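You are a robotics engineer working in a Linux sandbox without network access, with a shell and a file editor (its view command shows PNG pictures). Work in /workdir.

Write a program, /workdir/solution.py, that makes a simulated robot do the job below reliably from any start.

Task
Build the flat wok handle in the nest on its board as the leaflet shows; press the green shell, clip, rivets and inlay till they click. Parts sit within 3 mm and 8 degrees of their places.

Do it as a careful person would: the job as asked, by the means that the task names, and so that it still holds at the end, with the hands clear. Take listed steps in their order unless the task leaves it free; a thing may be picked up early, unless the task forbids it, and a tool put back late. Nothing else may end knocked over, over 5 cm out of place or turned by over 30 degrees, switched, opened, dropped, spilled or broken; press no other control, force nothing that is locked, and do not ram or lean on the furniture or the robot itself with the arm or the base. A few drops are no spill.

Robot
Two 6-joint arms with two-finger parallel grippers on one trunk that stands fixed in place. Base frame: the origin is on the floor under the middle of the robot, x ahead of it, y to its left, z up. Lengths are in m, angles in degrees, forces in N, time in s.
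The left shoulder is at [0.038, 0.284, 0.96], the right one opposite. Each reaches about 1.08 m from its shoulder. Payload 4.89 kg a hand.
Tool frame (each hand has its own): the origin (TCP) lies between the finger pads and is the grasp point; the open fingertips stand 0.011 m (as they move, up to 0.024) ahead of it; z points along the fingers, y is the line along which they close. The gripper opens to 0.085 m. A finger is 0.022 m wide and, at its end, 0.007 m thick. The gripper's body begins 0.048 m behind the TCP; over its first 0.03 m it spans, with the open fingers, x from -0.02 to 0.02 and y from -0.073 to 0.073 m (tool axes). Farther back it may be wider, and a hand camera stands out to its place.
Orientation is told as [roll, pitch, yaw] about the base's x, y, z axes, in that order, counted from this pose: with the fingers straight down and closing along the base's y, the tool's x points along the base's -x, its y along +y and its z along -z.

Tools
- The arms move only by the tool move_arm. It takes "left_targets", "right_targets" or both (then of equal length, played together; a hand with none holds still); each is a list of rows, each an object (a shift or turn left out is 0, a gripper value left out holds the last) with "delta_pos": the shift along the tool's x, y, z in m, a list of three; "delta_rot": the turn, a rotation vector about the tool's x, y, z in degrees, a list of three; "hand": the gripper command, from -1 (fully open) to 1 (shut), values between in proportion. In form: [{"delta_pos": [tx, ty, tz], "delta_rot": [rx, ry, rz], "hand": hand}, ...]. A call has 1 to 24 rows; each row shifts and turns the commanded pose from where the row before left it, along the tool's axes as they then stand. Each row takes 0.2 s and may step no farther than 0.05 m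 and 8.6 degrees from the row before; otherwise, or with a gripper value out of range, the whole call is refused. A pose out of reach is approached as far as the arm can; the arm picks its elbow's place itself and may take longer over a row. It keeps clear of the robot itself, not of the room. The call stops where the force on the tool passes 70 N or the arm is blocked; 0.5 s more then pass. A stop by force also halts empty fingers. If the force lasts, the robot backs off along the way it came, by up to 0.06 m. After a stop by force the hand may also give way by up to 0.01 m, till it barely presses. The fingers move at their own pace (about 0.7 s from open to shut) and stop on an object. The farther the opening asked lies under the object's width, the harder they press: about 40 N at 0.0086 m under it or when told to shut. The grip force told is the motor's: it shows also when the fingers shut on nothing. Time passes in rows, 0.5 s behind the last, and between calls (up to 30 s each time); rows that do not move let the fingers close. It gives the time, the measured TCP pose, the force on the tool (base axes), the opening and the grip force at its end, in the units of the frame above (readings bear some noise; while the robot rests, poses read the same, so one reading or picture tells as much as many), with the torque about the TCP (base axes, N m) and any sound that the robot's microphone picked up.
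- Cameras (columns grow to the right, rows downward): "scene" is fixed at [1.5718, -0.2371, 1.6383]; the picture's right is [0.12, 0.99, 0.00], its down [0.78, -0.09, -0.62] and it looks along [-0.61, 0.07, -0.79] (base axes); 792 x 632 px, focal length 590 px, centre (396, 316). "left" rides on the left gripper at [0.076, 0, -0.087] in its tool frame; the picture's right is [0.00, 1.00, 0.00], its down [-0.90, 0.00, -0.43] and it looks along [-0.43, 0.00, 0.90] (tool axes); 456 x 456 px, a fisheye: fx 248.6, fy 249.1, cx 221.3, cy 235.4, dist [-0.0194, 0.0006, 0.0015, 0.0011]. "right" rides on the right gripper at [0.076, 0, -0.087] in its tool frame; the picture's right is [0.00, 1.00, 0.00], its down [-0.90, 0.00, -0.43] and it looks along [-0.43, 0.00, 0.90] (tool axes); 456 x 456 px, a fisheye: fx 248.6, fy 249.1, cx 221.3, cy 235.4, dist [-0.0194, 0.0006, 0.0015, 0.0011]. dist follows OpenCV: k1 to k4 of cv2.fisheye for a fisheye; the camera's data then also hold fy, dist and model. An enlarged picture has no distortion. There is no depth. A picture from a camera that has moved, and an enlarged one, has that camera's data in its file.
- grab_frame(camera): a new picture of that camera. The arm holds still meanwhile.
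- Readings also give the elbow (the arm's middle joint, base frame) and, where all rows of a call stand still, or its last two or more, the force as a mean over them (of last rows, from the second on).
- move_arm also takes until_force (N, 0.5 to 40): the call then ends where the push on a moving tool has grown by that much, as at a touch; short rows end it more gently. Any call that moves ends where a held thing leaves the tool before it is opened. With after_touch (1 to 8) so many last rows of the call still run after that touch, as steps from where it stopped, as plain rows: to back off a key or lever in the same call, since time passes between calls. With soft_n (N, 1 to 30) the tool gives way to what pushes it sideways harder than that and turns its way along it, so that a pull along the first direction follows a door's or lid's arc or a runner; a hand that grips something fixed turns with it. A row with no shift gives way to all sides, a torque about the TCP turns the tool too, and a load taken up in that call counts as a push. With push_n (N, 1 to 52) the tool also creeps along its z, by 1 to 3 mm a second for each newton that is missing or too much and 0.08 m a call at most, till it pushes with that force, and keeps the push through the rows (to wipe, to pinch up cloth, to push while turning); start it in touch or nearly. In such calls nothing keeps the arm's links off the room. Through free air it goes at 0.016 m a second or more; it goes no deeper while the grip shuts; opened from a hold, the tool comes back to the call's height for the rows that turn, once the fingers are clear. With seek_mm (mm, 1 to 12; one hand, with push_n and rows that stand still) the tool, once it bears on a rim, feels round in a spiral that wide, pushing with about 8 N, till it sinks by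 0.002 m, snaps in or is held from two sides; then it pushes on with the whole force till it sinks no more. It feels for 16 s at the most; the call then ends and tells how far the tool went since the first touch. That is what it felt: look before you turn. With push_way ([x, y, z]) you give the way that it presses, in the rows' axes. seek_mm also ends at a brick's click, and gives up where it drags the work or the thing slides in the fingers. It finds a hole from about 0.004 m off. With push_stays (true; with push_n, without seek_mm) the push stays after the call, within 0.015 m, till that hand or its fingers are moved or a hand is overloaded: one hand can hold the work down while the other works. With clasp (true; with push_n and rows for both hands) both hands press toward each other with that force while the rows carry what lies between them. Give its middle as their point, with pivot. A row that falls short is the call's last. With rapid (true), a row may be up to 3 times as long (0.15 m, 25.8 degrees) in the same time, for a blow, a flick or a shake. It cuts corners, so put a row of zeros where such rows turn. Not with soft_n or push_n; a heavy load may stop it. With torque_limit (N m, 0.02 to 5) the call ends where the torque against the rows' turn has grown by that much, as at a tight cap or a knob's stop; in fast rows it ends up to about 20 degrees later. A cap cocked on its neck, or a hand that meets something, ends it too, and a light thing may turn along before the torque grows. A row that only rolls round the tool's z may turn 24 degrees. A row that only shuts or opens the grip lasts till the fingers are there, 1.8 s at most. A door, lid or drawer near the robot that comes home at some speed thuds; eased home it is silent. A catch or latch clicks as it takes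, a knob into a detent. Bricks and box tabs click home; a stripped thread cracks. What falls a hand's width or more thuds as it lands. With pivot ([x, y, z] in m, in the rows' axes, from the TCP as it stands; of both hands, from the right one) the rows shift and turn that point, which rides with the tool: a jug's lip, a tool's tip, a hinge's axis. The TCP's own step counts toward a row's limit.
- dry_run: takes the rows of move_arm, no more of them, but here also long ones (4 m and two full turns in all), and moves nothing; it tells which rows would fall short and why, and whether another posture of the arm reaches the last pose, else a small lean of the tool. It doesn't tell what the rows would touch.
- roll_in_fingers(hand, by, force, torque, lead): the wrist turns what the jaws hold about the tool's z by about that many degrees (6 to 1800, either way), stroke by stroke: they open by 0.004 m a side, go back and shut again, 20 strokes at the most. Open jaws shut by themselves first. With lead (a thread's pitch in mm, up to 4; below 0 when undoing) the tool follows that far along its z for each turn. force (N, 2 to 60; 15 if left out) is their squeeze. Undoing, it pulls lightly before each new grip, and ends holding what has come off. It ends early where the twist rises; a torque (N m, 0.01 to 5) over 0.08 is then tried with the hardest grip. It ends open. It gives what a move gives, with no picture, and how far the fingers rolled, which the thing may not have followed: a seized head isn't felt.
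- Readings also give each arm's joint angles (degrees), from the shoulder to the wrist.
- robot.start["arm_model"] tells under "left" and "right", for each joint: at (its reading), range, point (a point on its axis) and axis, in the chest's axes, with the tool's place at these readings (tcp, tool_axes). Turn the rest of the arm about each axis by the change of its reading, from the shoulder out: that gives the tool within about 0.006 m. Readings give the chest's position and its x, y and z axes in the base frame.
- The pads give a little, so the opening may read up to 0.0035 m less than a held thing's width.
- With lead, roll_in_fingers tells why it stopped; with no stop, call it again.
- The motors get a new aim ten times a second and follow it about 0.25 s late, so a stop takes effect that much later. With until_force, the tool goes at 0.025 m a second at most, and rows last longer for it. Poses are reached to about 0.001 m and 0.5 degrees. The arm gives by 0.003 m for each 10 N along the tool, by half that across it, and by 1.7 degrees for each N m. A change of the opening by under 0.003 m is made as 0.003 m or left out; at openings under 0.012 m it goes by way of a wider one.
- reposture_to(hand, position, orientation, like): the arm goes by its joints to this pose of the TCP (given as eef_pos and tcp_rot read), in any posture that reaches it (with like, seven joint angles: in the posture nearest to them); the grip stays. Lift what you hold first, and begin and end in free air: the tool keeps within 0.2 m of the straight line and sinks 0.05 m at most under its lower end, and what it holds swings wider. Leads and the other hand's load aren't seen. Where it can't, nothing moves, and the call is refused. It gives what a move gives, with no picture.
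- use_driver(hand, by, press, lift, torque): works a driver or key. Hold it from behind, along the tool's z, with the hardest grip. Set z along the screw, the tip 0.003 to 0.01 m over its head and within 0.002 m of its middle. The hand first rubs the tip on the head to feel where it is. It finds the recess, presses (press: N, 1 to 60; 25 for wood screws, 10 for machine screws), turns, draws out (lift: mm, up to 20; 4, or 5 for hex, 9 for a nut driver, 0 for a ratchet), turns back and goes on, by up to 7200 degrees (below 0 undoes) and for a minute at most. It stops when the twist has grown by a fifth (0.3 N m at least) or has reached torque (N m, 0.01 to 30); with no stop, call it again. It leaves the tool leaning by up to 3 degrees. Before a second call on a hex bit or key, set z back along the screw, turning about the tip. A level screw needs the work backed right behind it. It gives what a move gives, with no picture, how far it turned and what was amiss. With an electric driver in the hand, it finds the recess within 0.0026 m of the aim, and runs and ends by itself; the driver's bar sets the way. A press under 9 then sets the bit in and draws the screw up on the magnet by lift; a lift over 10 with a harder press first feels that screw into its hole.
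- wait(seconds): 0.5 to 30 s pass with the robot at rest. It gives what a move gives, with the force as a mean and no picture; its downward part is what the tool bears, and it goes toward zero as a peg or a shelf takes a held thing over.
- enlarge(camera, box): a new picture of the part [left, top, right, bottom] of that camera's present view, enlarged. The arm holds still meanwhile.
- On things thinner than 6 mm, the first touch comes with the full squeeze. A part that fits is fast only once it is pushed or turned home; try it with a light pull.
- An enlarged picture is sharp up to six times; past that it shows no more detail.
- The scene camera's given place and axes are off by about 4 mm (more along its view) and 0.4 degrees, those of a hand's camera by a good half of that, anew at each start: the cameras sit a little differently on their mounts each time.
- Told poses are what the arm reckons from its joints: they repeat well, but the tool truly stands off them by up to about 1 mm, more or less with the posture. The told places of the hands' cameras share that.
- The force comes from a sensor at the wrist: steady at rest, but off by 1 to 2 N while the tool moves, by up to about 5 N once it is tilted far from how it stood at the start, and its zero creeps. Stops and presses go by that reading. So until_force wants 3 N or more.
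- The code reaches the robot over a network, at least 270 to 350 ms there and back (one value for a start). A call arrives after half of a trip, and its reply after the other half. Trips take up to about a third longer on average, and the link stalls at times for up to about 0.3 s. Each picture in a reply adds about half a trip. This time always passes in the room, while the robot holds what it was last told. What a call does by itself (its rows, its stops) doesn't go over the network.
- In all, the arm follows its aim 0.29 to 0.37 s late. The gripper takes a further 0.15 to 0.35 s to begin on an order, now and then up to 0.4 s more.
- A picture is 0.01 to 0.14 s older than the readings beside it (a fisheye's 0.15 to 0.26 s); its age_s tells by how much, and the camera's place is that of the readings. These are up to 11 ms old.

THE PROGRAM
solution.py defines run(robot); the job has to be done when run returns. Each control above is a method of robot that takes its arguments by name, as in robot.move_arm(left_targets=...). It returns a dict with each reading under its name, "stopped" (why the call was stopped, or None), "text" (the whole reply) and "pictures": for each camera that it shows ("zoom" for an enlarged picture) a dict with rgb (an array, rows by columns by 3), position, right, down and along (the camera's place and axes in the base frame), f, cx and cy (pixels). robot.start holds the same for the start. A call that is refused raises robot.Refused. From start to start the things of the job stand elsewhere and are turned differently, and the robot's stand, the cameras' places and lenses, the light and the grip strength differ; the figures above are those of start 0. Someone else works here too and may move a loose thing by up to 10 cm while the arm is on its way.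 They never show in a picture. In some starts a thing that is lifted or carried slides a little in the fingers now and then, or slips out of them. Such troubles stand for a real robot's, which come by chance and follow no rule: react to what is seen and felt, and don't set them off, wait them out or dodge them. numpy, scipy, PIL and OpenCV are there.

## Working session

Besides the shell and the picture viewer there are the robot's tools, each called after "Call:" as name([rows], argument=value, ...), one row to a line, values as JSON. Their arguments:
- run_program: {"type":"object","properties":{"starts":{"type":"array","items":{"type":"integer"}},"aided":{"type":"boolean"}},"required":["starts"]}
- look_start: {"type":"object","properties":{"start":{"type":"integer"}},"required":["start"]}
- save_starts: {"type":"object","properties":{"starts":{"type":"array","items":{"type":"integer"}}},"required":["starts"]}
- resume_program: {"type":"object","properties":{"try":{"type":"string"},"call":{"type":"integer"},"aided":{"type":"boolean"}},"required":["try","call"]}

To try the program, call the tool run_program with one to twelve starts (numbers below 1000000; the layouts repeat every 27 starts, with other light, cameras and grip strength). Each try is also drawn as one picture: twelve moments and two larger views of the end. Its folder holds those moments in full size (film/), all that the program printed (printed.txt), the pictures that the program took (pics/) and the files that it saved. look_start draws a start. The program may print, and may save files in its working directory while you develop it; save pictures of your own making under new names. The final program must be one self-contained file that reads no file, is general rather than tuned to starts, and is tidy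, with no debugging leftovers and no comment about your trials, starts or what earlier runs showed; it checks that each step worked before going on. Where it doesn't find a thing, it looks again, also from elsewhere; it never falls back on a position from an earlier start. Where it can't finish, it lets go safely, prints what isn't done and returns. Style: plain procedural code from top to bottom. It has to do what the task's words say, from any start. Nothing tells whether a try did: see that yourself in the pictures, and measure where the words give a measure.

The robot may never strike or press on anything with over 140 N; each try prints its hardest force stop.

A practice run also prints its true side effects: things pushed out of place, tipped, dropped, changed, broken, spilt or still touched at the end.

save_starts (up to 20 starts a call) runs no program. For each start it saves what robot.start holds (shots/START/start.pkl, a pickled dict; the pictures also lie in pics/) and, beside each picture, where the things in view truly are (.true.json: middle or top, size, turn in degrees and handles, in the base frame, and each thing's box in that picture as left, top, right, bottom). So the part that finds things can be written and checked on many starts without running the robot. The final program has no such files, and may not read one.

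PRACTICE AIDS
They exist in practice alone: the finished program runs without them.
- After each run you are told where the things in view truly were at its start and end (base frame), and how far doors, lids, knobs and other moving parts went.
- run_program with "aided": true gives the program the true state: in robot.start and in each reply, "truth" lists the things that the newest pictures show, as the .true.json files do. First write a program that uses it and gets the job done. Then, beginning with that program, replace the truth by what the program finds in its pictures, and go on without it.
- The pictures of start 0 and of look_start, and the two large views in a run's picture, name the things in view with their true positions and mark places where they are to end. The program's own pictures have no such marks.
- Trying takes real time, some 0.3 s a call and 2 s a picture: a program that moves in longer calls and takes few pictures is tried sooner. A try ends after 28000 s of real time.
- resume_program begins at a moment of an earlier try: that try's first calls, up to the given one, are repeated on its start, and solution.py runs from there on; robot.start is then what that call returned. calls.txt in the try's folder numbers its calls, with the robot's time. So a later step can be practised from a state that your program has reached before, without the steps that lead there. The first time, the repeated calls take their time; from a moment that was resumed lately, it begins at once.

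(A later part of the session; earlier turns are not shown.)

```bash
cd /workdir && ls -la . src w runs && cat src/a_geom.py src/b_models.py
```

```text
.:
total 68
drwxr-xr-x  8 agent agent  4096 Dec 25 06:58 .
drwxr-xr-x 22 root  root   4096 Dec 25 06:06 ..
drwxr-xr-x  2 agent agent  4096 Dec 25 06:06 pics
drwxr-xr-x  7 agent agent  4096 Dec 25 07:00 runs
drwxr-xr-x 31 agent agent  4096 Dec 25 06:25 shots
-rw-r--r--  1 agent agent 33607 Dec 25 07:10 solution.py
drwxr-xr-x  2 agent agent  4096 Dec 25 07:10 src
drwxr-xr-x  3 agent agent  4096 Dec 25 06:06 start0
drwxr-xr-x  2 agent agent  4096 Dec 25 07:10 w

runs:
total 28
drwxr-xr-x 7 agent agent 4096 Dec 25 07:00 .
drwxr-xr-x 8 agent agent 4096 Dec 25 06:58 ..
drwxr-xr-x 4 agent agent 4096 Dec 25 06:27 003_start3
drwxr-xr-x 3 agent agent 4096 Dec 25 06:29 004_start4
drwxr-xr-x 4 agent agent 4096 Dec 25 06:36 005_start4
drwxr-xr-x 4 agent agent 4096 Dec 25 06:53 006_start12
drwxr-xr-x 4 agent agent 4096 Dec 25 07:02 007_start12

src:
total 48
drwxr-xr-x 2 agent agent  4096 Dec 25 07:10 .
drwxr-xr-x 8 agent agent  4096 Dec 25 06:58 ..
-rw-r--r-- 1 agent agent  5655 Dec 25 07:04 a_geom.py
-rw-r--r-- 1 agent agent  4144 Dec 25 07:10 b_models.py
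-rw-r--r-- 1 agent agent  5283 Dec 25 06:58 c_fit.py
-rw-r--r-- 1 agent agent 15338 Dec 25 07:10 d_arm.py

w:
total 21780
drwxr-xr-x 2 agent agent    4096 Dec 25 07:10 .
drwxr-xr-x 8 agent agent    4096 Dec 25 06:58 ..
-rw-r--r-- 1 agent agent 1966108 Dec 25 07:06 a.png
-rw-r--r-- 1 agent agent 1835332 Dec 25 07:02 b.png
-rw-r--r-- 1 agent agent    2968 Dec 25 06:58 ba.py
-rw-r--r-- 1 agent agent    3708 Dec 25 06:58 ba12.pkl
-rw-r--r-- 1 agent agent    2015 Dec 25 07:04 ba2.py
-rw-r--r-- 1 agent agent 2293370 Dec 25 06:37 c.png
-rw-r--r-- 1 agent agent    3187 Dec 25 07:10 collect.py
-rw-r--r-- 1 agent agent    1246 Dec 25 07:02 g.py
-rw-r--r-- 1 agent agent    3329 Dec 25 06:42 lib0.py
-rw-r--r-- 1 agent agent 4879754 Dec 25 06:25 m0.png
-rw-r--r-- 1 agent agent 5014648 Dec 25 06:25 m18.png
-rw-r--r-- 1 agent agent 1164301 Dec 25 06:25 m27.png
-rw-r--r-- 1 agent agent 5055614 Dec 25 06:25 m9.png
-rw-r--r-- 1 agent agent     974 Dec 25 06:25 mont.py
-rw-r--r-- 1 agent agent    1375 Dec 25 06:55 ortho.py
-rw-r--r-- 1 agent agent    5322 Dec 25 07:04 pm.py
-rw-r--r-- 1 agent agent     518 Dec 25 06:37 sheet.py
-rw-r--r-- 1 agent agent     747 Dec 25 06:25 tr.py
-rw-r--r-- 1 agent agent   15552 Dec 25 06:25 truth.txt
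import cv2
import numpy as np
from scipy.spatial import ConvexHull
from scipy.spatial.transform import Rotation

X, Y, Z = np.eye(3)


# ---------------------------------------------------------------- poses (4 x 4, in mm)

def unit(v):
    return v / (np.linalg.norm(v, axis=-1, keepdims=True) + 1e-12)


def turn(axis, degrees):
    T = np.eye(4)
    T[:3, :3] = cv2.Rodrigues(np.radians(degrees) * unit(np.array(axis, float)))[0]
    return T


def shift(x, y, z):
    T = np.eye(4)
    T[:3, 3] = x, y, z
    return T


def frame(x, y, z, origin):
    T = np.eye(4)
    T[:3] = np.transpose([x, y, z, origin])
    return T


def inv(T):
    return np.linalg.inv(T)


def apply(T, points):
    return np.asarray(points) @ T[:3, :3].T + T[:3, 3]


def from_twist(t):
    T = shift(*t[:3])
    T[:3, :3] = cv2.Rodrigues(np.array(t[3:], float))[0]
    return T


def to_twist(T):
    return np.r_[T[:3, 3], Rotation.from_matrix(T[:3, :3]).as_rotvec()]


def angle_between(a, b):
    return np.degrees(np.arccos(np.clip(unit(a) @ unit(b), -1, 1)))


# ---------------------------------------------------------------- shapes

def box(x0, x1, y0, y1, z0, z1):
    return np.array([[x, y, z] for x in (x0, x1) for y in (y0, y1) for z in (z0, z1)], float)


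def prism(outline, z0, z1):
    return np.array([[x, y, z] for x, y in outline for z in (z0, z1)], float)


def circle(x, y, z, radius, count=24):
    a = np.arange(count) * 2 * np.pi / count
    return np.c_[x + radius * np.cos(a), y + radius * np.sin(a), np.full(count, z)]


def lathe(x, y, profile):
    return np.vstack([circle(x, y, z, radius) for radius, z in profile])


def rounded(x0, x1, half, r0, r1, steps):
    """Outline of a rectangle whose corners at x0 and x1 have the radii r0 and r1."""
    a = np.linspace(0, np.pi / 2, steps + 1)
    side = np.vstack([np.c_[x0 + r0 - r0 * np.cos(a), half - r0 + r0 * np.sin(a)],
                      np.c_[x1 - r1 + r1 * np.sin(a), half - r1 + r1 * np.cos(a)]])
    return np.vstack([side, side[::-1] * [1, -1]])


def planes_of(vertices):
    return np.unique(np.round(ConvexHull(vertices).equations, 6), axis=0)


def distance_to(solids, points):
    """How far the points lie outside the nearest of the convex solids (below 0: inside)."""
    return np.min([(points @ planes[:, :3].T + planes[:, 3]).max(-1) for planes in solids], axis=0)


def make_model(solids, lines=(), spacing=1.5, plain=()):
    """Edge samples of convex solids (vertices, edge radius) and of closed lines on faces (points, normal).

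    The plain solids take up room and hide edges, but show none of their own.
    """
    edges = []
    for vertices, radius in solids:
        hull = ConvexHull(vertices)
        for i, (simplex, around) in enumerate(zip(hull.simplices, hull.neighbors)):
            for k, j in enumerate(around):
                n1, n2 = hull.equations[i, :3], hull.equations[j, :3]
                if i < j and n1 @ n2 < 0.9999:
                    a, b = vertices[np.delete(simplex, k)]
                    edges.append((a, b, n1, n2, radius, n1 @ n2 < 0.8, True))
    for points, normal in lines:
        edges += [(a, b, normal, normal, 0, True, False) for a, b in zip(points, np.roll(points, 1, 0))]
    rows, corners = [], []
    for a, b, n1, n2, radius, crease, outline in edges:
        length = np.linalg.norm(b - a)
        count = int(np.ceil(length / spacing))
        core = radius * (n1 + n2) / (1 + n1 @ n2)
        for t in (np.arange(count) + 0.5) / count:
            corners.append(a + t * (b - a))
            rows.append(np.r_[corners[-1] - core, unit(b - a), n1, n2, radius, length / count, crease, outline])
    rows, corners = np.array(rows), np.array(corners)
    bodies = [vertices for vertices, _ in solids] + list(plain)
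    planes = [planes_of(vertices) for vertices in bodies]
    n1, n2 = rows[:, 6:9], rows[:, 9:12]
    covered = np.minimum(distance_to(planes, corners + 0.1 * n1 - 0.03 * n2),
                         distance_to(planes, corners + 0.1 * n2 - 0.03 * n1)) < 0
    flush = covered & (distance_to(planes, corners + 0.1 * (n1 + n2)) > 0)
    return {'edges': rows[~flush], 'solids': bodies, 'planes': planes, 'vertices': np.vstack(bodies)}


def hidden(points, eye, solids):
    """Which of the points are behind one of the convex solids, seen from the eye."""
    out = np.zeros(len(points), bool)
    for planes in solids:
        start = points @ planes[:, :3].T + planes[:, 3] + 0.08
        end = planes[:, :3] @ eye + planes[:, 3]
        t = start / np.where(np.abs(start - end) < 1e-9, 1e-9, start - end)
        enter = np.where(start > 0, np.where(end > 0, 2, t), 0).max(1)
        leave = np.where((end > 0) & (start <= 0), t, 1).min(1)
        out |= enter < leave
    return out


def visible_edges(model, eye, stride=1):
    """Points, directions and lengths of the model's edge samples that show from the eye (model frame)."""
    e = model['edges'][::stride]
    ray = unit(eye - e[:, :3])
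    front1, front2 = (ray * e[:, 6:9]).sum(1), (ray * e[:, 9:12]).sum(1)
    outline = (front1 * front2 < 0) & (e[:, 15] > 0)
    keep = outline | ((front1 > 0.03) & (front2 > 0.03) & (e[:, 14] > 0))
    e, ray, outline = e[keep], ray[keep], outline[keep]
    middle = unit(e[:, 6:9] + e[:, 9:12])
    across = unit(np.cross(ray, e[:, 3:6]))
    across *= np.sign((across * middle).sum(1))[:, None]
    points = e[:, :3] + e[:, 12:13] * np.where(outline[:, None], across, middle)
    corner = e[:, :3] + e[:, 12:13] * 2 * middle / np.linalg.norm(e[:, 6:9] + e[:, 9:12], axis=1)[:, None]
    seen = ~hidden(corner, eye, model['planes'])
    return points[seen], e[seen, 3:6], e[seen, 13] * stride


# ---------------------------------------------------------------- the parts, the board and what stands round it

def lower_shell_model():
    outer, inner = rounded(-83, 83, 18, 0, 15.5, 4), rounded(-83, 79.8, 14.8, 0, 12.3, 4)
    solids = [(prism(outer, 0, 4.1), 0), (lathe(66, 0, [(11.15, 4.1), (11.15, 8.7)]), 0)]
    solids += [(box(-83, 67.5, s * 14.8, s * 18, 0, 8.8), 1) for s in (1, -1)]
    solids += [(prism([*outer[i:i + 2], *inner[i:i + 2]], 0, 8.8), 1) for i in range(5, 14)]
    solids += [(lathe(x, 0, [(3.9, 4.1), (3.9, 12.6), (2.55, 14.6)]), 0) for x in (-64, -38)]
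    solids += [(box(x - 1.35, x + 1.35, -14.8, 14.8, 4.1, 8.7), 0.4) for x in (-17.25, 31.35)]
    nest = [box(-30, 50, s * 19, s * 27.5, 0, 5) for s in (1, -1)] + [box(83.6, 93, -12, 12, 0, 4.5)]
    nest += [box(-91.6, -83.4, s * 4, s * 16, 0, 3.5) for s in (1, -1)]
    return make_model(solids, [(circle(66, 0, 8.7, 8.7), Z)], 2, nest)


def green_shell_model():
    solids = [(prism(rounded(-83, 83, 18, 1, 15.2, 4), 12.1, 14.5), 0.3),
              (prism(rounded(67.8, 83, 18, 0, 15.2, 4), 0, 12.1), 0.3)]
    solids += [(box(-83, 67.8, s * 15, s * 18, 0, 12.1), 0.3) for s in (1, -1)]
    rim = np.array([[-23.6, -13.6, 16], [49.4, -13.6, 16], [49.4, 13.6, 16], [-23.6, 13.6, 16]])
    holes = [circle(-64, 0, 14.5, 3.65), circle(-38, 0, 14.5, 3.65), circle(66.1, 0, 14.5, 8.25)]
    return make_model(solids, [(line, Z) for line in holes + [rim]], 2, [box(-24.5, 50.5, -14.5, 14.5, 14.5, 15.9)])


def tang_model():
    flange = np.array([[x, s * y, z] for x in (-36.5, -34.45) for s in (1, -1)
                       for y, z in ((11, 0), (23.45, 13.1), (23.45, 27))])
    lines = [(circle(x, 0, z, 4.68), n) for x in (-0.5, 25.5) for z, n in ((2.8, Z), (0, -Z))]
    lines += [(circle(z, y, x, 2.5, 12)[:, ::-1], n) for x, n in ((-36.5, -X), (-34.45, X))
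              for y, z in ((17, 20.1), (-17, 20.1), (0, 8.1))]
    return make_model([(prism(rounded(-34.45, 36.5, 11, 0, 4.1, 2), 0, 2.8), 0), (flange, 0)], lines, 1.3)


def white_block_model():
    holes = [(circle(x, 0, s * 5.85, 4.68), s * Z) for x in (13, -13) for s in (1, -1)]
    return make_model([(prism(rounded(-24, 24, 11.5, 3.05, 3.05, 2), -5.85, 5.85), 0.3)], holes, 1.2)


def balance_block_model():
    return make_model([(box(-22, 22, -13.5, 13.5, -7, 7), 1.8)], [], 1.2)


def liner_model():
    tube = lathe(0, 0, [(7.2, -9.6), (7.65, -9.1), (7.65, 8.55), (6.75, 9.6)])
    return make_model([(tube, 0)], [(circle(0, 0, s * 9.6, 5.4), s * Z) for s in (1, -1)], 1)


def clip_model():
    legs = [(box(-5, 5, s * 18.45, s * 20.4, -10.9, 9.1), 0.5) for s in (1, -1)]
    return make_model([(box(-5, 5, -20.4, 20.4, 9.1, 10.9), 0.5)] + legs, [], 1)


def rivet_model():
    head = lathe(0, 0, [(6, 0), (6, 5.85), (5.75, 6.4), (5.1, 6.65)])
    return make_model([(head, 0), (lathe(0, 0, [(3.35, 0), (3.35, -6.4), (2.1, -8.05)]), 0)], [], 0.8)


def inlay_model():
    stripes = [(np.array([[x - 3.75, -8.55, 3], [x - 2, -8.55, 3], [x + 3.75, 8.55, 3], [x + 2, 8.55, 3]]), Z)
               for x in 4.9 * np.arange(-6, 7)]
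    return make_model([(box(-35, 35, -12, 12, -3, 3), 0.8)], stripes, 2)


MODELS = {'lower': lower_shell_model(), 'tang': tang_model(), 'white': white_block_model(),
          'balance': balance_block_model(), 'liner': liner_model(), 'green': green_shell_model(),
          'clip': clip_model(), 'rivet': rivet_model(), 'inlay': inlay_model()}

# The board's frame: origin in the middle of its top, x from the handle's neck to its eye, z up.
NEST = shift(125, -45, 0)
BOARD_HALF, BOARD_THICKNESS = np.array([250, 110]), 9
GROUND = [box(-250, 250, -110, 110, -9, 0), box(-520, 800, -146, 800, -60, -9), box(-214, -136, -78, -62, 0, 9),
          lathe(-90, -70, [(8.3, 0), (8.3, 10)]), lathe(-40, -70, [(8.3, 0), (8.3, 10)])]
CLUTTER = [np.array([[x, y, z] for x in (270, 800) for y, z in ((-108, -9), (-15, 270), (15, 270), (105, -9))]),
           lathe(-143, 327, [(90, -9), (163, 60), (163, 85)]), box(100, 300, 185, 500, -9, 70),
           box(300, 800, 125, 500, -9, 160), box(-700, -300, 230, 500, -9, 150), box(-700, 800, 460, 800, -9, 450)]
```

```bash
cd /workdir && cat src/c_fit.py src/d_arm.py
```

```text
# ---------------------------------------------------------------- fitting models to the edges in pictures

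MOUNT = {'left': np.eye(4), 'right': np.eye(4), 'scene': np.eye(4)}


def make_view(picture, camera):
    """A picture with its camera and its colour gradients, scaled so that 1 is a clear edge."""
    rgb = picture['rgb'].astype(np.float32)
    image = cv2.GaussianBlur(np.log(rgb + 30), (0, 0), 1.0)
    gx, gy = cv2.Scharr(image, -1, 1, 0) / 32, cv2.Scharr(image, -1, 0, 1) / 32
    level = max(0.012, 3.5 * float(np.median(np.sqrt((gx * gx + gy * gy).sum(2)))))
    told = frame(picture['right'], picture['down'], picture['along'], 1000 * np.array(picture['position']))
    told[:3, :3] = Rotation.from_matrix(told[:3, :3]).as_matrix()
    return {'rgb': rgb, 'gx': gx / level, 'gy': gy / level, 'camera': camera, 'told': told, 'f': picture['f'],
            'centre': np.array([picture['cx'], picture['cy']]) - 0.5, 'screens': []}


def camera_pose(view):
    return view['told'] @ MOUNT[view['camera']]


def project(view, points):
    q = apply(inv(camera_pose(view)), points)
    return q[..., :2] / np.maximum(q[..., 2:], 1) * view['f'] + view['centre']


def sample(image, pixels):
    pixels = pixels.astype(np.float32)
    return cv2.remap(image, pixels[..., 0], pixels[..., 1], cv2.INTER_LINEAR, borderMode=cv2.BORDER_CONSTANT)


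def in_picture(view, pixels, margin=3):
    return ((pixels > margin) & (pixels < np.array(view['rgb'].shape[1::-1]) - 1 - margin)).all(-1)


def draw_edges(model, T, view, stride=1, crop=True):
    """The model's visible edge samples at pose T: places in the model and the camera, pixels, normals, lengths."""
    eye = camera_pose(view)
    M = inv(eye) @ T
    points, tangents, lengths = visible_edges(model, inv(M)[:3, 3], stride)
    q, t = apply(M, points), tangents @ M[:3, :3].T
    depth = np.maximum(q[:, 2:], 1)
    pixels = q[:, :2] / depth * view['f'] + view['centre']
    along = t[:, :2] - q[:, :2] / depth * t[:, 2:]
    lengths = lengths * np.linalg.norm(along, axis=1)
    keep = q[:, 2] > 20
    if crop:
        keep &= in_picture(view, pixels) & ~hidden(apply(T, points), eye[:3, 3], view['screens'])
    return points[keep], q[keep], pixels[keep], unit(along[keep])[:, ::-1] * [1, -1], lengths[keep]


def match_edges(view, pixels, normals, reach):
    """Offset along each normal to the likeliest edge within reach (pixels), and how clear that edge is (0 to 1)."""
    steps = np.arange(-np.ceil(reach) - 1, np.ceil(reach) + 2)
    line = pixels[:, None] + steps[:, None] * normals[:, None]
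    nx, ny = normals[:, :1, None], normals[:, 1:, None]
    side = 1.5 * normals[:, None, ::-1] * [1, -1]
    gx, gy = (sum(sample(view[g], line + k * side) for k in (-1, 0, 1)) / 3 for g in ('gx', 'gy'))
    across, along = np.linalg.norm(gx * nx + gy * ny, axis=2), np.linalg.norm(gy * nx - gx * ny, axis=2)
    left, here, right = across[:, :-2], across[:, 1:-1], across[:, 2:]
    strength = np.where((here > left) & (here >= right), np.maximum(here - 1.5 * along[:, 1:-1], 0), 0)
    best = np.argmax(np.minimum(strength, 12) ** 0.6 * np.exp(-(steps[1:-1] / reach) ** 2), axis=1)
    pick = np.arange(len(best)), best
    fine = 0.5 * (left - right)[pick] / np.minimum((left - 2 * here + right)[pick], -1e-6)
    return steps[1:-1][best] + np.clip(fine, -0.5, 0.5), np.clip(strength[pick] - 0.4, 0, 1)


def edge_equations(model, T, view, reach, stride=1):
    """Misfits (mm), weights and the misfits' derivatives by the model's twist and by the camera's."""
    points, q, pixels, normals, lengths = draw_edges(model, T, view, stride)
    if len(points) < 4:
        return np.zeros(0), np.zeros(0), np.zeros((0, 6)), np.zeros((0, 6)), np.zeros(0)
    scale = view['f'] / q[:, 2]
    reach = max(reach * np.median(scale), 1.8)
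    offset, clear = match_edges(view, pixels, normals, reach)
    normal = np.c_[normals, -(normals * q[:, :2]).sum(1) / q[:, 2]]
    own = normal @ (inv(camera_pose(view)) @ T)[:3, :3]
    weight = lengths * clear / (1 + (offset / (0.5 * reach)) ** 2)
    return offset / scale, weight, np.c_[own, np.cross(points, own)], -np.c_[normal, np.cross(q, normal)], lengths


def fit(model, T, views, reaches=(2, 2, 1, 1, 0.5, 0.5), spread=(20, 20, 20, 1, 1, 1), stride=1):
    """The pose near T that lays the model's edges on those of the views; spread: how far T may be off (mm, rad)."""
    start, stiffness = T, np.diag(1 / np.square(spread)) if np.ndim(spread) == 1 else spread
    for reach in reaches:
        A, b = stiffness.copy(), stiffness @ to_twist(inv(T) @ start)
        for view in views:
            misfit, weight, J, _, _ = edge_equations(model, T, view, reach, stride)
            A += J.T * weight @ J / reach
            b += J.T * weight @ misfit / reach
        damping = np.diag([0.1, 0.1, 0.1, 10, 10, 10])
        T = T @ from_twist(np.linalg.solve(A + damping, b))
    return T


def support(model, T, views, reach=0.6):
    """The share of the model's visible edges that the views show, and how much edge (mm) was in view."""
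    found = total = 0.0
    for view in views:
        _, weight, _, _, lengths = edge_equations(model, T, view, reach)
        found, total = found + weight.sum(), total + lengths.sum()
    return found / max(total, 1e-6), total


# ---------------------------------------------------------------- the arms: reach and clearance

SIDE = {'left': -1, 'right': 1}
UPPER_ARM, FOREARM, WRIST_OFFSET, WRIST_LINK, HAND_LENGTH = 425, 392, 133, 100, 242
DOWN = np.diag([-1.0, 1, -1, 1])
FULLY_OPEN = 85.0
STATE = {}


def dot(a, b):
    return (a * b).sum(-1)


def solve_arm(hand, T):
    """The arm's posture at the tool poses T: its angles, a cost (infinite out of reach) and the middles of its links."""
    s, x, z = SIDE[hand], T[..., :3, 0], T[..., :3, 2]
    shoulder = STATE['shoulder'][hand]
    wrist = T[..., :3, 3] - HAND_LENGTH * z - shoulder
    radius = np.maximum(np.hypot(wrist[..., 0], wrist[..., 1]), 2 * WRIST_OFFSET)
    heading = np.arctan2(wrist[..., 1], wrist[..., 0]) - s * np.arcsin(WRIST_OFFSET / radius)
    ahead = np.stack([np.cos(heading), np.sin(heading), 0 * heading], -1)
    across = np.cross(Z, ahead)
    link = unit(np.cross(z, across))
    end = wrist - WRIST_LINK * link
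    out, up = dot(end, ahead), end[..., 2]
    stretch = np.hypot(out, up)
    elbow = np.arccos(np.clip((stretch ** 2 - UPPER_ARM ** 2 - FOREARM ** 2) / (2 * UPPER_ARM * FOREARM), -1, 1))
    lift = np.arctan2(out, up) - np.arctan2(FOREARM * np.sin(elbow), UPPER_ARM + FOREARM * np.cos(elbow))
    pitch = np.arctan2(-link[..., 2], dot(link, ahead))
    bend = np.arcsin(np.clip(dot(z, across), -1, 1))
    roll = np.arctan2(dot(np.cross(x, link), z), -dot(link, x))
    angles = np.degrees(np.stack([heading, pitch, bend, roll], -1))
    size, fold = np.abs(angles), np.degrees(lift + elbow - pitch)
    fine = (stretch < 808) & (stretch > 300) & (size[..., 2] < 66) & (size[..., 3] < 170) & (fold > 20) & (fold < 262)
    cost = (np.maximum(stretch - 765, 0) / 35) ** 2 + (np.maximum(size[..., 2] - 40, 0) / 25) ** 2
    cost = cost + (np.maximum(size[..., 3] - 140, 0) / 35) ** 2
    corner = end - s * WRIST_OFFSET * across
    knee = UPPER_ARM * (np.sin(lift)[..., None] * ahead + np.cos(lift)[..., None] * Z)
    links = [wrist, (wrist + end) / 2, end, (end + corner) / 2] + [corner + k * (knee - corner) for k in (0, .15, .3, .5)]
    return {'angles': angles, 'cost': np.where(fine, cost, np.inf), 'links': np.stack(links, -2) + shoulder}


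def tool_axes(heading, pitch, bend, roll):
    return turn(Z, heading) @ turn(Y, pitch) @ turn(X, bend) @ DOWN @ turn(Z, roll)


def tip_ahead(opening):
    """How far the fingertips stand ahead of the TCP."""
    return np.sqrt(57.15 ** 2 - (opening / 2 - 4.9) ** 2) - 32.8


def finger_solids(opening):
    h, tip = opening / 2, tip_ahead(opening)
    return [v * [1, s, 1] for s in (1, -1)
            for v in (box(-11, 11, h, h + 6.5, tip - 37.5, tip), box(-7.5, 7.5, h + 6.5, h + 13, tip - 45, tip - 6.5))]


def palm_solids(opening):
    h, tip = opening / 2, tip_ahead(opening)
    outline = [(15, h, tip - 38), (15, h + 12, tip - 35), (15, h + 33, tip - 42), (19.5, 64 + h / 4, -60),
               (19.5, 64 + h / 4, -92), (19.5, 0, -92)]
    linkage = np.array([[s * x, y, z] for x, y, z in outline for s in (1, -1)])
    return [linkage, linkage * [1, -1, 1], box(-15, 15, -25, 25, -100, -48)]


def surface_points(vertices, spacing):
    """Points spread over the surface of a convex solid."""
    points = []
    for a, b, c in vertices[ConvexHull(vertices).simplices]:
        n = int(np.ceil(max(np.linalg.norm([b - a, c - a, c - b], axis=1)) / spacing))
        i, j = np.triu_indices(n + 1)
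        points.append(a + np.outer(i, b - a) / n + np.outer(n - j, c - a) / n)
    points = np.vstack([vertices] + points)
    first = np.unique(np.round(points / (0.8 * spacing)), axis=0, return_index=True)[1]
    return np.vstack([vertices, points[first]])


WRIST_POINTS = np.vstack([surface_points(v, 14) for v in (
    lathe(0, 0, [(39, -100), (41, -290)]), box(-58, -30, -16, 16, -120, -82), box(39, 99, -17, 17, -125, -83))])
BALL = 58 * unit(np.array([[x, y, z] for x in (-1, 0, 1) for y in (-1, 0, 1) for z in (-1, 0, 1) if x or y or z]))
HAND_POINTS = {}


def hand_points(opening):
    """Points on the fingers, and on the rest of the hand, in the tool's frame."""
    key = round(opening)
    if key not in HAND_POINTS:
        HAND_POINTS[key] = (np.vstack([surface_points(v, 2.5) for v in finger_solids(key)]),
                            np.vstack([surface_points(v, 8) for v in palm_solids(key)] + [WRIST_POINTS]))
    return HAND_POINTS[key]


MAP_CORNER, MAP_SIZE = np.array([-700, -400]), np.array([1400, 1000])


def raise_map(heights, vertices):
    planes = planes_of(vertices)
    x0, y0 = np.clip(np.floor(vertices[:, :2].min(0) - MAP_CORNER), 0, MAP_SIZE).astype(int)
    x1, y1 = np.clip(np.ceil(vertices[:, :2].max(0) - MAP_CORNER) + 1, 0, MAP_SIZE).astype(int)
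    x, y = np.arange(x0, x1)[:, None] + MAP_CORNER[0], np.arange(y0, y1) + MAP_CORNER[1]
    top, bottom = np.full((x1 - x0, y1 - y0), 1e4), np.full((x1 - x0, y1 - y0), -1e4)
    for a, b, c, d in planes:
        level = -(a * x + b * y + d) / (c if abs(c) > 1e-6 else 1e-6)
        top, bottom = (np.minimum(top, level), bottom) if c > -1e-6 else (top, np.maximum(bottom, level))
    np.maximum(heights[x0:x1, y0:y1], np.where(top >= bottom, top, -1e4), out=heights[x0:x1, y0:y1], casting='unsafe')


def height_map(solids, under=None):
    heights = np.full(MAP_SIZE, -500, np.float32) if under is None else under.copy()
    for vertices in solids:
        raise_map(heights, vertices)
    return heights


GROUND_MAP = height_map(GROUND)
FIXED_MAP = height_map(CLUTTER, GROUND_MAP)


def solids_at(kind, T):
    return [apply(T, v) for v in MODELS[kind]['solids']]


def survey_map(poses):
    """Heights over the board with the parts at these poses: as they are, widened a little, and widened much."""
    to_board = inv(STATE['board'])
    exact = height_map([v for name, T in poses.items() for v in solids_at(kind_of(name), to_board @ T)], FIXED_MAP)
    near, wide = (cv2.dilate(exact, cv2.getStructuringElement(cv2.MORPH_ELLIPSE, (n, n))) for n in (3, 17))
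    return {'exact': exact, 'near': near, 'wide': wide}


def kind_of(name):
    return name.split()[0]


def heights_above(heights, points):
    """How high points of the base frame lie over a height map."""
    local = apply(inv(STATE['board']), points)
    cell = np.clip(np.round(local[..., :2] - MAP_CORNER).astype(int), 0, MAP_SIZE - 1)
    return local[..., 2] - heights[cell[..., 0], cell[..., 1]]


def body_clearance(hand, T, opening, maps):
    arm = (solve_arm(hand, T)['links'][:, None] + BALL).reshape(-1, 3)
    return min(heights_above(maps['wide'], apply(T, hand_points(opening)[1])).min(),
               heights_above(maps['wide'], arm).min() - 10)


def clearance(hand, T, maps):
    """The least height of the hand, its load and the arm over all that is known, with room to the sides."""
    if STATE['board'] is None:
        return T[2, 3] - HIGH_ABOVE_BENCH
    opening = STATE['opening'][hand]
    points = hand_points(opening)[0]
    if STATE['load'] is not None and STATE['load']['hand'] == hand:
        points = np.vstack([points, apply(STATE['load']['pose'], MODELS[STATE['load']['kind']]['edges'][:, :3])])
    return min(heights_above(maps['wide'], apply(T, points)).min(), body_clearance(hand, T, opening, maps))


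# ---------------------------------------------------------------- moving

BENCH_HEIGHT, HIGH_ABOVE_BENCH = 760, 960


class Trouble(Exception):
    """A step did not work as planned."""


def begin(robot):
    start = robot.start
    chest = frame(*start['chest axes'], 1000 * np.array(start['chest position']))
    STATE.update(robot=robot, reading=start, board=None, load=None, poses={}, clicks=0, busy=None, calibrated=set())
    STATE['shoulder'] = {hand: apply(chest, 1000 * np.array(start['arm_model'][hand]['point'][0])) for hand in SIDE}
    STATE['aim'] = {hand: tool_pose(hand) for hand in SIDE}
    STATE['opening'] = {hand: FULLY_OPEN for hand in SIDE}
    MOUNT.update({camera: np.eye(4) for camera in MOUNT})


def tool_pose(hand):
    T = shift(*1000 * np.array(STATE['reading'][hand + '_eef_pos']))
    T[:3, :3] = Rotation.from_euler('xyz', STATE['reading'][hand + '_tcp_rot'], degrees=True).as_matrix()
    return T @ DOWN


def jaw_gap(hand):
    return 1000 * STATE['reading'][hand + '_width']


def wrist_force(hand):
    return np.array(STATE['reading'][hand + '_wrist_force'])


def send(hand, rows, **options):
    reply = STATE['robot'].move_arm(**{hand + '_targets': rows}, **options)
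    STATE['reading'] = reply
    return reply


def follow(hand, poses, step=40, **options):
    """Moves the tool through the poses in rows of at most step mm; says whether it went all the way."""
    rows, here = [], STATE['aim'][hand]
    for goal in poses:
        move = to_twist(inv(here) @ goal)
        count = int(max(1, np.ceil(np.linalg.norm(move[:3]) / step), np.ceil(np.degrees(np.linalg.norm(move[3:])) / 8.4)))
        part = from_twist(move / count)
        for _ in range(count):
            rows.append({'delta_pos': (part[:3, 3] / 1000).tolist(), 'delta_rot': np.degrees(move[3:] / count).tolist()})
            part[:3, 3] = part[:3, :3].T @ part[:3, 3]
        here = goal
    for first in range(0, len(rows), 24):
        if send(hand, rows[first:first + 24], **options)['stopped']:
            STATE['aim'][hand] = tool_pose(hand)
            return False
    STATE['aim'][hand] = here
    return True


def set_opening(hand, opening):
    if abs(opening - STATE['opening'][hand]) > 0.5:
        send(hand, [{'hand': float(np.clip(1 - 2 * opening / FULLY_OPEN, -1, 1))}])
        STATE['opening'][hand] = opening


def upper_hull(values):
    """The lowest arch over a row of values."""
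    n = len(values)
    corners = [0]
    while corners[-1] < n - 1:
        i = corners[-1]
        corners.append(i + 1 + int(np.argmax((values[i + 1:] - values[i]) / np.arange(1, n - i))))
    return np.interp(np.arange(n), corners, values[corners])


def plan_path(hand, start, goal, maps, pull, step):
    """Poses from start to goal that arch over what is in the way, drawn toward the shoulder by pull; or None."""
    a, b = solve_arm(hand, start)['angles'], solve_arm(hand, goal)['angles']
    swing = Rotation.from_matrix(np.array([tool_axes(*(a + t * (b - a)))[:3, :3] for t in np.linspace(0, 1, 9)]))
    degrees = np.degrees((swing[:-1].inv() * swing[1:]).magnitude().sum())
    count = int(max(2, np.ceil((np.linalg.norm(goal[:3, 3] - start[:3, 3]) + 2 * pull) / step), np.ceil(degrees / 7.8)))
    path = []
    for t in np.linspace(0, 1, 3 * count + 1):
        T = tool_axes(*(a + t * (b - a)))
        T[:3, 3] = start[:3, 3] + t * (goal[:3, 3] - start[:3, 3])
        T[:3, 3] += pull * np.sin(np.pi * t) * unit((STATE['shoulder'][hand] - T[:3, 3]) * [1, 1, 0])
        path.append(T)
    path = np.array(path)
    path[:, 2, 3] = upper_hull(path[:, 2, 3] + [max(0, 12 - clearance(hand, T, maps)) for T in path])
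    path = path[::3]
    if not np.isfinite(solve_arm(hand, path[1:-1])['cost']).all():
        return None
    return ([path[0]] if path[0, 2, 3] > start[2, 3] + 1 else []) + list(path[1:-1]) + \
        ([path[-1]] if path[-1, 2, 3] > goal[2, 3] + 1 else []) + [goal]


def travel(hand, goal):
    """Takes the hand to a pose in free air, with the other hand out of the way."""
    if STATE['busy'] not in (None, hand):
        park(STATE['busy'])
    STATE['busy'] = hand
    maps = None if STATE['board'] is None else survey_map(STATE['poses'])
    step = 45 if STATE['load'] is None else 30
    for pull in (0, 30, 70, 130, 200):
        path = plan_path(hand, STATE['aim'][hand], goal, maps, pull, step)
        if path is not None:
            break
    else:
        raise Trouble('no free way for the %s hand' % hand)
    if not follow(hand, path, 49):
        raise Trouble('the %s hand was stopped on its way' % hand)


def park(hand):
    STATE['busy'] = hand
    travel(hand, shift(420, -480 * SIDE[hand], 1090) @ DOWN)
    STATE['busy'] = None


# ---------------------------------------------------------------- taking pictures

CAMERA = frame(Y, [-0.9023, 0, -0.4311], [-0.4311, 0, 0.9023], [76, 0, -87])
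VIEW_AXES = np.array([turn(Z, azimuth) @ turn(Y, lean) @ turn(Z, yaw - azimuth) @ DOWN for yaw in range(0, 360, 15)
                      for lean in (0, 15, 30, 45) for azimuth in range(0, 360, 30 if lean else 360)])


def take_view(hand, points, margin=0):
    """An enlarged picture from the hand's camera that holds these points and margin mm round them."""
    lens = STATE['robot'].start['pictures'][hand]
    points = (np.reshape(points, (-1, 1, 3)) + margin / 58 * BALL).reshape(-1, 3)
    q = apply(inv(tool_pose(hand) @ CAMERA @ MOUNT[hand]), points)
    angle = np.arctan2(np.hypot(q[:, 0], q[:, 1]), q[:, 2])
    angle *= 1 + sum(k * angle ** (2 * i + 2) for i, k in enumerate(lens['dist']))
    pixels = unit(q[:, :2]) * angle[:, None] * [lens['f'], lens['fy']] + [lens['cx'], lens['cy']]
    size = np.array(lens['rgb'].shape[1::-1])
    low, high = np.clip(pixels.min(0), 40, size - 40), np.clip(pixels.max(0), 40, size - 40)
    half = np.maximum((high - low) / 2, 36)
    corners = np.r_[(low + high) / 2 - half, (low + high) / 2 + half]
    view = make_view(STATE['robot'].enlarge(camera=hand, box=corners.tolist())['pictures']['zoom'], hand)
    tool = view['told'] @ inv(CAMERA)
    gap = jaw_gap(hand)
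    view['screens'] = [planes_of(apply(tool, v)) - [0, 0, 0, 0.8] for v in finger_solids(gap) + palm_solids(gap)]
    return view


def viewpoint(hand, target, toward, distance, facing=None, rays=(-5, 8, 20)):
    """The handiest tool pose whose camera sees the target from about that way and distance, and its cost."""
    aims = unit(np.array([[-np.tan(np.radians(b)), side, 1] for b in rays for side in (-0.3, 0, 0.3)]))
    T = np.repeat(VIEW_AXES, len(aims), axis=0)
    aims = np.tile(aims, (len(VIEW_AXES), 1))
    T[:, :3, 3] = target - np.einsum('nij,nj->ni', T[:, :3, :3], CAMERA[:3, 3] + distance * aims)
    arm = solve_arm(hand, T)
    ray = np.einsum('nij,nj->ni', T[:, :3, :3], aims)
    cost = arm['cost'] + (angle_between(-ray, toward) / 8) ** 2 + (angle_between(T[:, :3, 2], -Z) / 45) ** 2
    cost += 2 * aims[:, 1] ** 2
    if facing is None:
        cost += np.abs(arm['angles'] - solve_arm(hand, STATE['aim'][hand])['angles']).max(1) / 50
        cost += (arm['angles'][:, 3] / 150) ** 2
    else:
        cost += (angle_between(T[:, :3, 1] * [1, 1, 0], np.cross(Z, facing)) / 20) ** 2
    maps = None if STATE['board'] is None else survey_map(STATE['poses'])
    for i in np.argsort(cost)[:400]:
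        if np.isfinite(cost[i]) and clearance(hand, T[i], maps) > 15:
            return T[i], cost[i]
    return None, np.inf


def look_from(hand, target, toward, distance, **options):
    """Brings the camera to where it sees the target from about that way (board's axes), farther off if need be."""
    toward = toward if STATE['board'] is None else STATE['board'][:3, :3] @ toward
    best, least = None, np.inf
    for farther in (1, 1.4, 2):
        T, cost = viewpoint(hand, target, toward, distance * farther, **options)
        if cost + 4 * (farther - 1) < least:
            best, least = T, cost + 4 * (farther - 1)
        if least < 5:
            break
    if best is None:
        raise Trouble('the %s camera finds no place to look from' % hand)
    travel(hand, best)
```

```bash
cd /workdir && cat w/collect.py w/sheet.py w/tr.py
```

```text
import pickle, time
def run(robot):
    begin(robot)
    log=[]; out=[]
    t0=time.time()
    real=robot.enlarge
    global follow, make_view
    f0=follow
    def follow(hand,poses,step=40,**o):
        t=time.time(); c=STATE['reading']['clock']; r=f0(hand,poses,step,**o); log.append((hand,STATE['aim'][hand].copy(),tool_pose(hand),time.time()-t,STATE['reading']['clock']-c,r)); return r
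    m0=make_view
    def make_view(p,c):
        v=m0(p,c); v['pic']={k:x for k,x in p.items() if k!='rgb'}; v['u8']=p['rgb']; return v
    T={}
    def snap(hand,tag,pts,margin=0):
        t=time.time(); v=take_view(hand,pts,margin)
        out.append({'tag':tag,'hand':hand,'pic':v['pic'],'png':cv2.imencode('.png',v['u8'])[1],'gap':jaw_gap(hand),'screens':v['screens'],'dt':time.time()-t})
    park('left')
    travel('right',shift(600,-80,1150)@turn(Z,15)@DOWN)
    snap('right','over',[[400,-400,760],[400,350,760],[1050,-400,760],[1050,350,760]])
    truth=robot.wait(seconds=0.5)['truth']+robot.start['truth']
    def get(n): return [t for t in truth if t['name']==n and 'centre' in t]
    inl=get('red grip inlay')[0]['centre']
    B=shift(inl[0]*1000,inl[1]*1000,759)@turn(Z,-45)@shift(175,70,0)
    STATE['board']=B; L=B@NEST; STATE['poses']={'lower':L}
    corners=apply(L,box(-85,85,-20,20,0,14))
    for hand in('right','left'):
        for toward,face in (((-0.1,-0.2,1),(0,1,0)),((-0.8,0,1),(1,0,0)),((0,-1.0,1),(0,1,0)),((0.5,-0.3,1),(-1,0.2,0)),((-0.5,0.3,1),(0.7,-0.7,0))):
            look_from(hand,L[:3,3],np.array(toward),210,facing=B[:3,:3]@face)
            snap(hand,'cal',corners,6)
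        look_from(hand,apply(B,[-20,0,0]),np.array([-0.2,-0.5,1]),200,rays=(35,))
        for g in(85,30):
            set_opening(hand,g); snap(hand,'fingers',apply(tool_pose(hand),np.vstack(finger_solids(g)[::2])),4)
        set_opening(hand,85)
        if hand=='right':
            for k,toward in enumerate(((-0.45,-0.25,1),(0.3,-0.3,1))):
                look_from(hand,apply(B,[0,0,0]),np.array(toward),430,rays=(0,8),facing=B[:3,1])
                for x in(-195,0,195):
                    for y in(-72,78):
                        snap(hand,'survey%d'%k,apply(B,box(x-102,x+102,y-82,y+82,0,0)))
    names={'bracket tang':45,'white heat block':30,'balance block':30,'brass hole liner':15,'steel neck clip':26,'black push rivet':12,'green upper shell':88}
    tr=[]
    for t in truth:
        if t['name'] in names and 'centre' in t and not any(t['name']==u['name'] and (t['name']!='black push rivet' or np.linalg.norm(np.subtract(t['centre'],u['centre']))<0.02) for u in tr): tr.append(t)
    tr.sort(key=lambda t:-t['centre'][1])
    for t in tr:
        p=np.array(t['centre'])*1000
        hand='left' if p[1]>50 else 'right'
        for toward in((-0.45,-0.35,1),(0.45,-0.35,1)):
            look_from(hand,p,np.array(toward),190)
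            snap(hand,t['name'],p,names[t['name']]+12)
            out[-1]['truth']=t
    pickle.dump({'out':out,'log':log,'B':B,'truth':tr,'end':robot.wait(seconds=0.5)['truth']},open('data.pkl','wb'))
    print('real',time.time()-t0,'pics',len(out),sum(o['dt'] for o in out),'moves',len(log),sum(l[3] for l in log),sum(l[4] for l in log))
import sys,pickle,cv2,numpy as np
def sheet(ims,cols,out,size=None):
    ims=[cv2.resize(i,(size,size*i.shape[0]//i.shape[1]),interpolation=cv2.INTER_AREA if size<i.shape[1] else cv2.INTER_CUBIC) if size else i for i in ims]
    H=max(i.shape[0] for i in ims);W=max(i.shape[1] for i in ims)
    ims=[cv2.copyMakeBorder(i,0,H-i.shape[0],0,W-i.shape[1],0) for i in ims]
    while len(ims)%cols: ims.append(np.zeros_like(ims[0]))
    cv2.imwrite(out,np.vstack([np.hstack(ims[i:i+cols]) for i in range(0,len(ims),cols)]))
import pickle,cv2,numpy as np,json
names=['handle parts board','black lower shell','green upper shell','red grip inlay','bracket tang','white heat block','balance block','brass hole liner','steel neck clip','black push rivet']
D={}
other=set()
for s in range(29):
    d=pickle.load(open(f'shots/{s}/start.pkl','rb'))
    T={}
    for c in('scene','left','right'):
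        for t in json.load(open(f'shots/{s}/pics/000_{c}.true.json'))['things']:
            T[(t['name'],tuple(t.get('centre',[0])))]=t
            if t['name'] not in names: other.add(t['name'])
    D[s]=T
for n in names:
    print(n)
    for s in D:
        print('  ',s,' | '.join(f"{t['centre']} {t.get('yaw')} {t.get('tilt')}" for k,t in D[s].items() if k[0]==n))
print(other)
```

Call:
run_program(starts=[9], aided=true)

```text
start 9: the program ran to its end; ended at 141 s after 85 calls; force stops 0; side effects: none; picture: runs/008_start9/film.png
truly, at the start (base frame, m): bracket tang middle [0.78, 0.075, 0.772], turned 145.0 degrees; white heat block middle [0.605, 0.057, 0.762], turned 48.0 degrees; balance block middle [0.846, -0.065, 0.766], turned -172.0 degrees; brass hole liner middle [0.728, 0.022, 0.769], turned 141.0 degrees; green upper shell middle [0.969, -0.13, 0.767], turned -61.0 degrees; steel neck clip middle [0.714, 0.12, 0.764], turned 7.0 degrees; black push rivet middle [0.663, 0.092, 0.765], turned 120.0 degrees; black push rivet middle [0.78, -0.108, 0.765], turned -175.0 degrees; red grip inlay middle [0.679, 0.014, 0.771], turned -45.0 degrees; wok handle middle [0.779, 0.412, 0.759], turned -39.0 degrees; speckled wok middle [0.982, 0.272, 0.794], turned -29.0 degrees; screwdriver middle [0.965, 0.297, 0.773], turned 51.0 degrees; handle parts board middle [0.852, -0.06, 0.759], turned -45.0 degrees; black lower shell middle [0.909, -0.18, 0.766], turned -45.0 degrees
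truly, at the end (base frame, m): bracket tang middle [0.78, 0.075, 0.772], turned 145.0 degrees; white heat block middle [0.605, 0.057, 0.762], turned 48.0 degrees; balance block middle [0.846, -0.065, 0.766], turned -172.0 degrees; brass hole liner middle [0.728, 0.022, 0.769], turned 141.0 degrees; green upper shell middle [0.969, -0.13, 0.767], turned -61.0 degrees; steel neck clip middle [0.714, 0.12, 0.764], turned 7.0 degrees; black push rivet middle [0.663, 0.092, 0.765], turned 120.0 degrees; black push rivet middle [0.78, -0.108, 0.765], turned -175.0 degrees; red grip inlay middle [0.679, 0.014, 0.771], turned -45.0 degrees; black lower shell middle [0.909, -0.18, 0.766], turned -45.0 degrees; handle parts board middle [0.852, -0.06, 0.759], turned -45.0 degrees; eye bolt middle [1.121, -0.017, 0.791], turned -45.0 degrees; eye bolt middle [1.15, -0.035, 0.796], turned -45.0 degrees; eye bolt middle [1.124, 0.009, 0.77], turned -45.0 degrees; eye bolt middle [1.175, -0.033, 0.77], turned -45.0 degrees; tie rod end cap middle [1.197, -0.034, 0.794], slid to -0.0 (shut 0.0, open 0.08)
truly, parts that move: tie rod end cap slides from 0 (shut) to 80 (open) mm: -0 at the start, -0 to -0 on the way, -0 at the end
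real 184.66054224967957 pics 43 64.153480052948 moves 34 103.49023699760437 129.29999999999998
```

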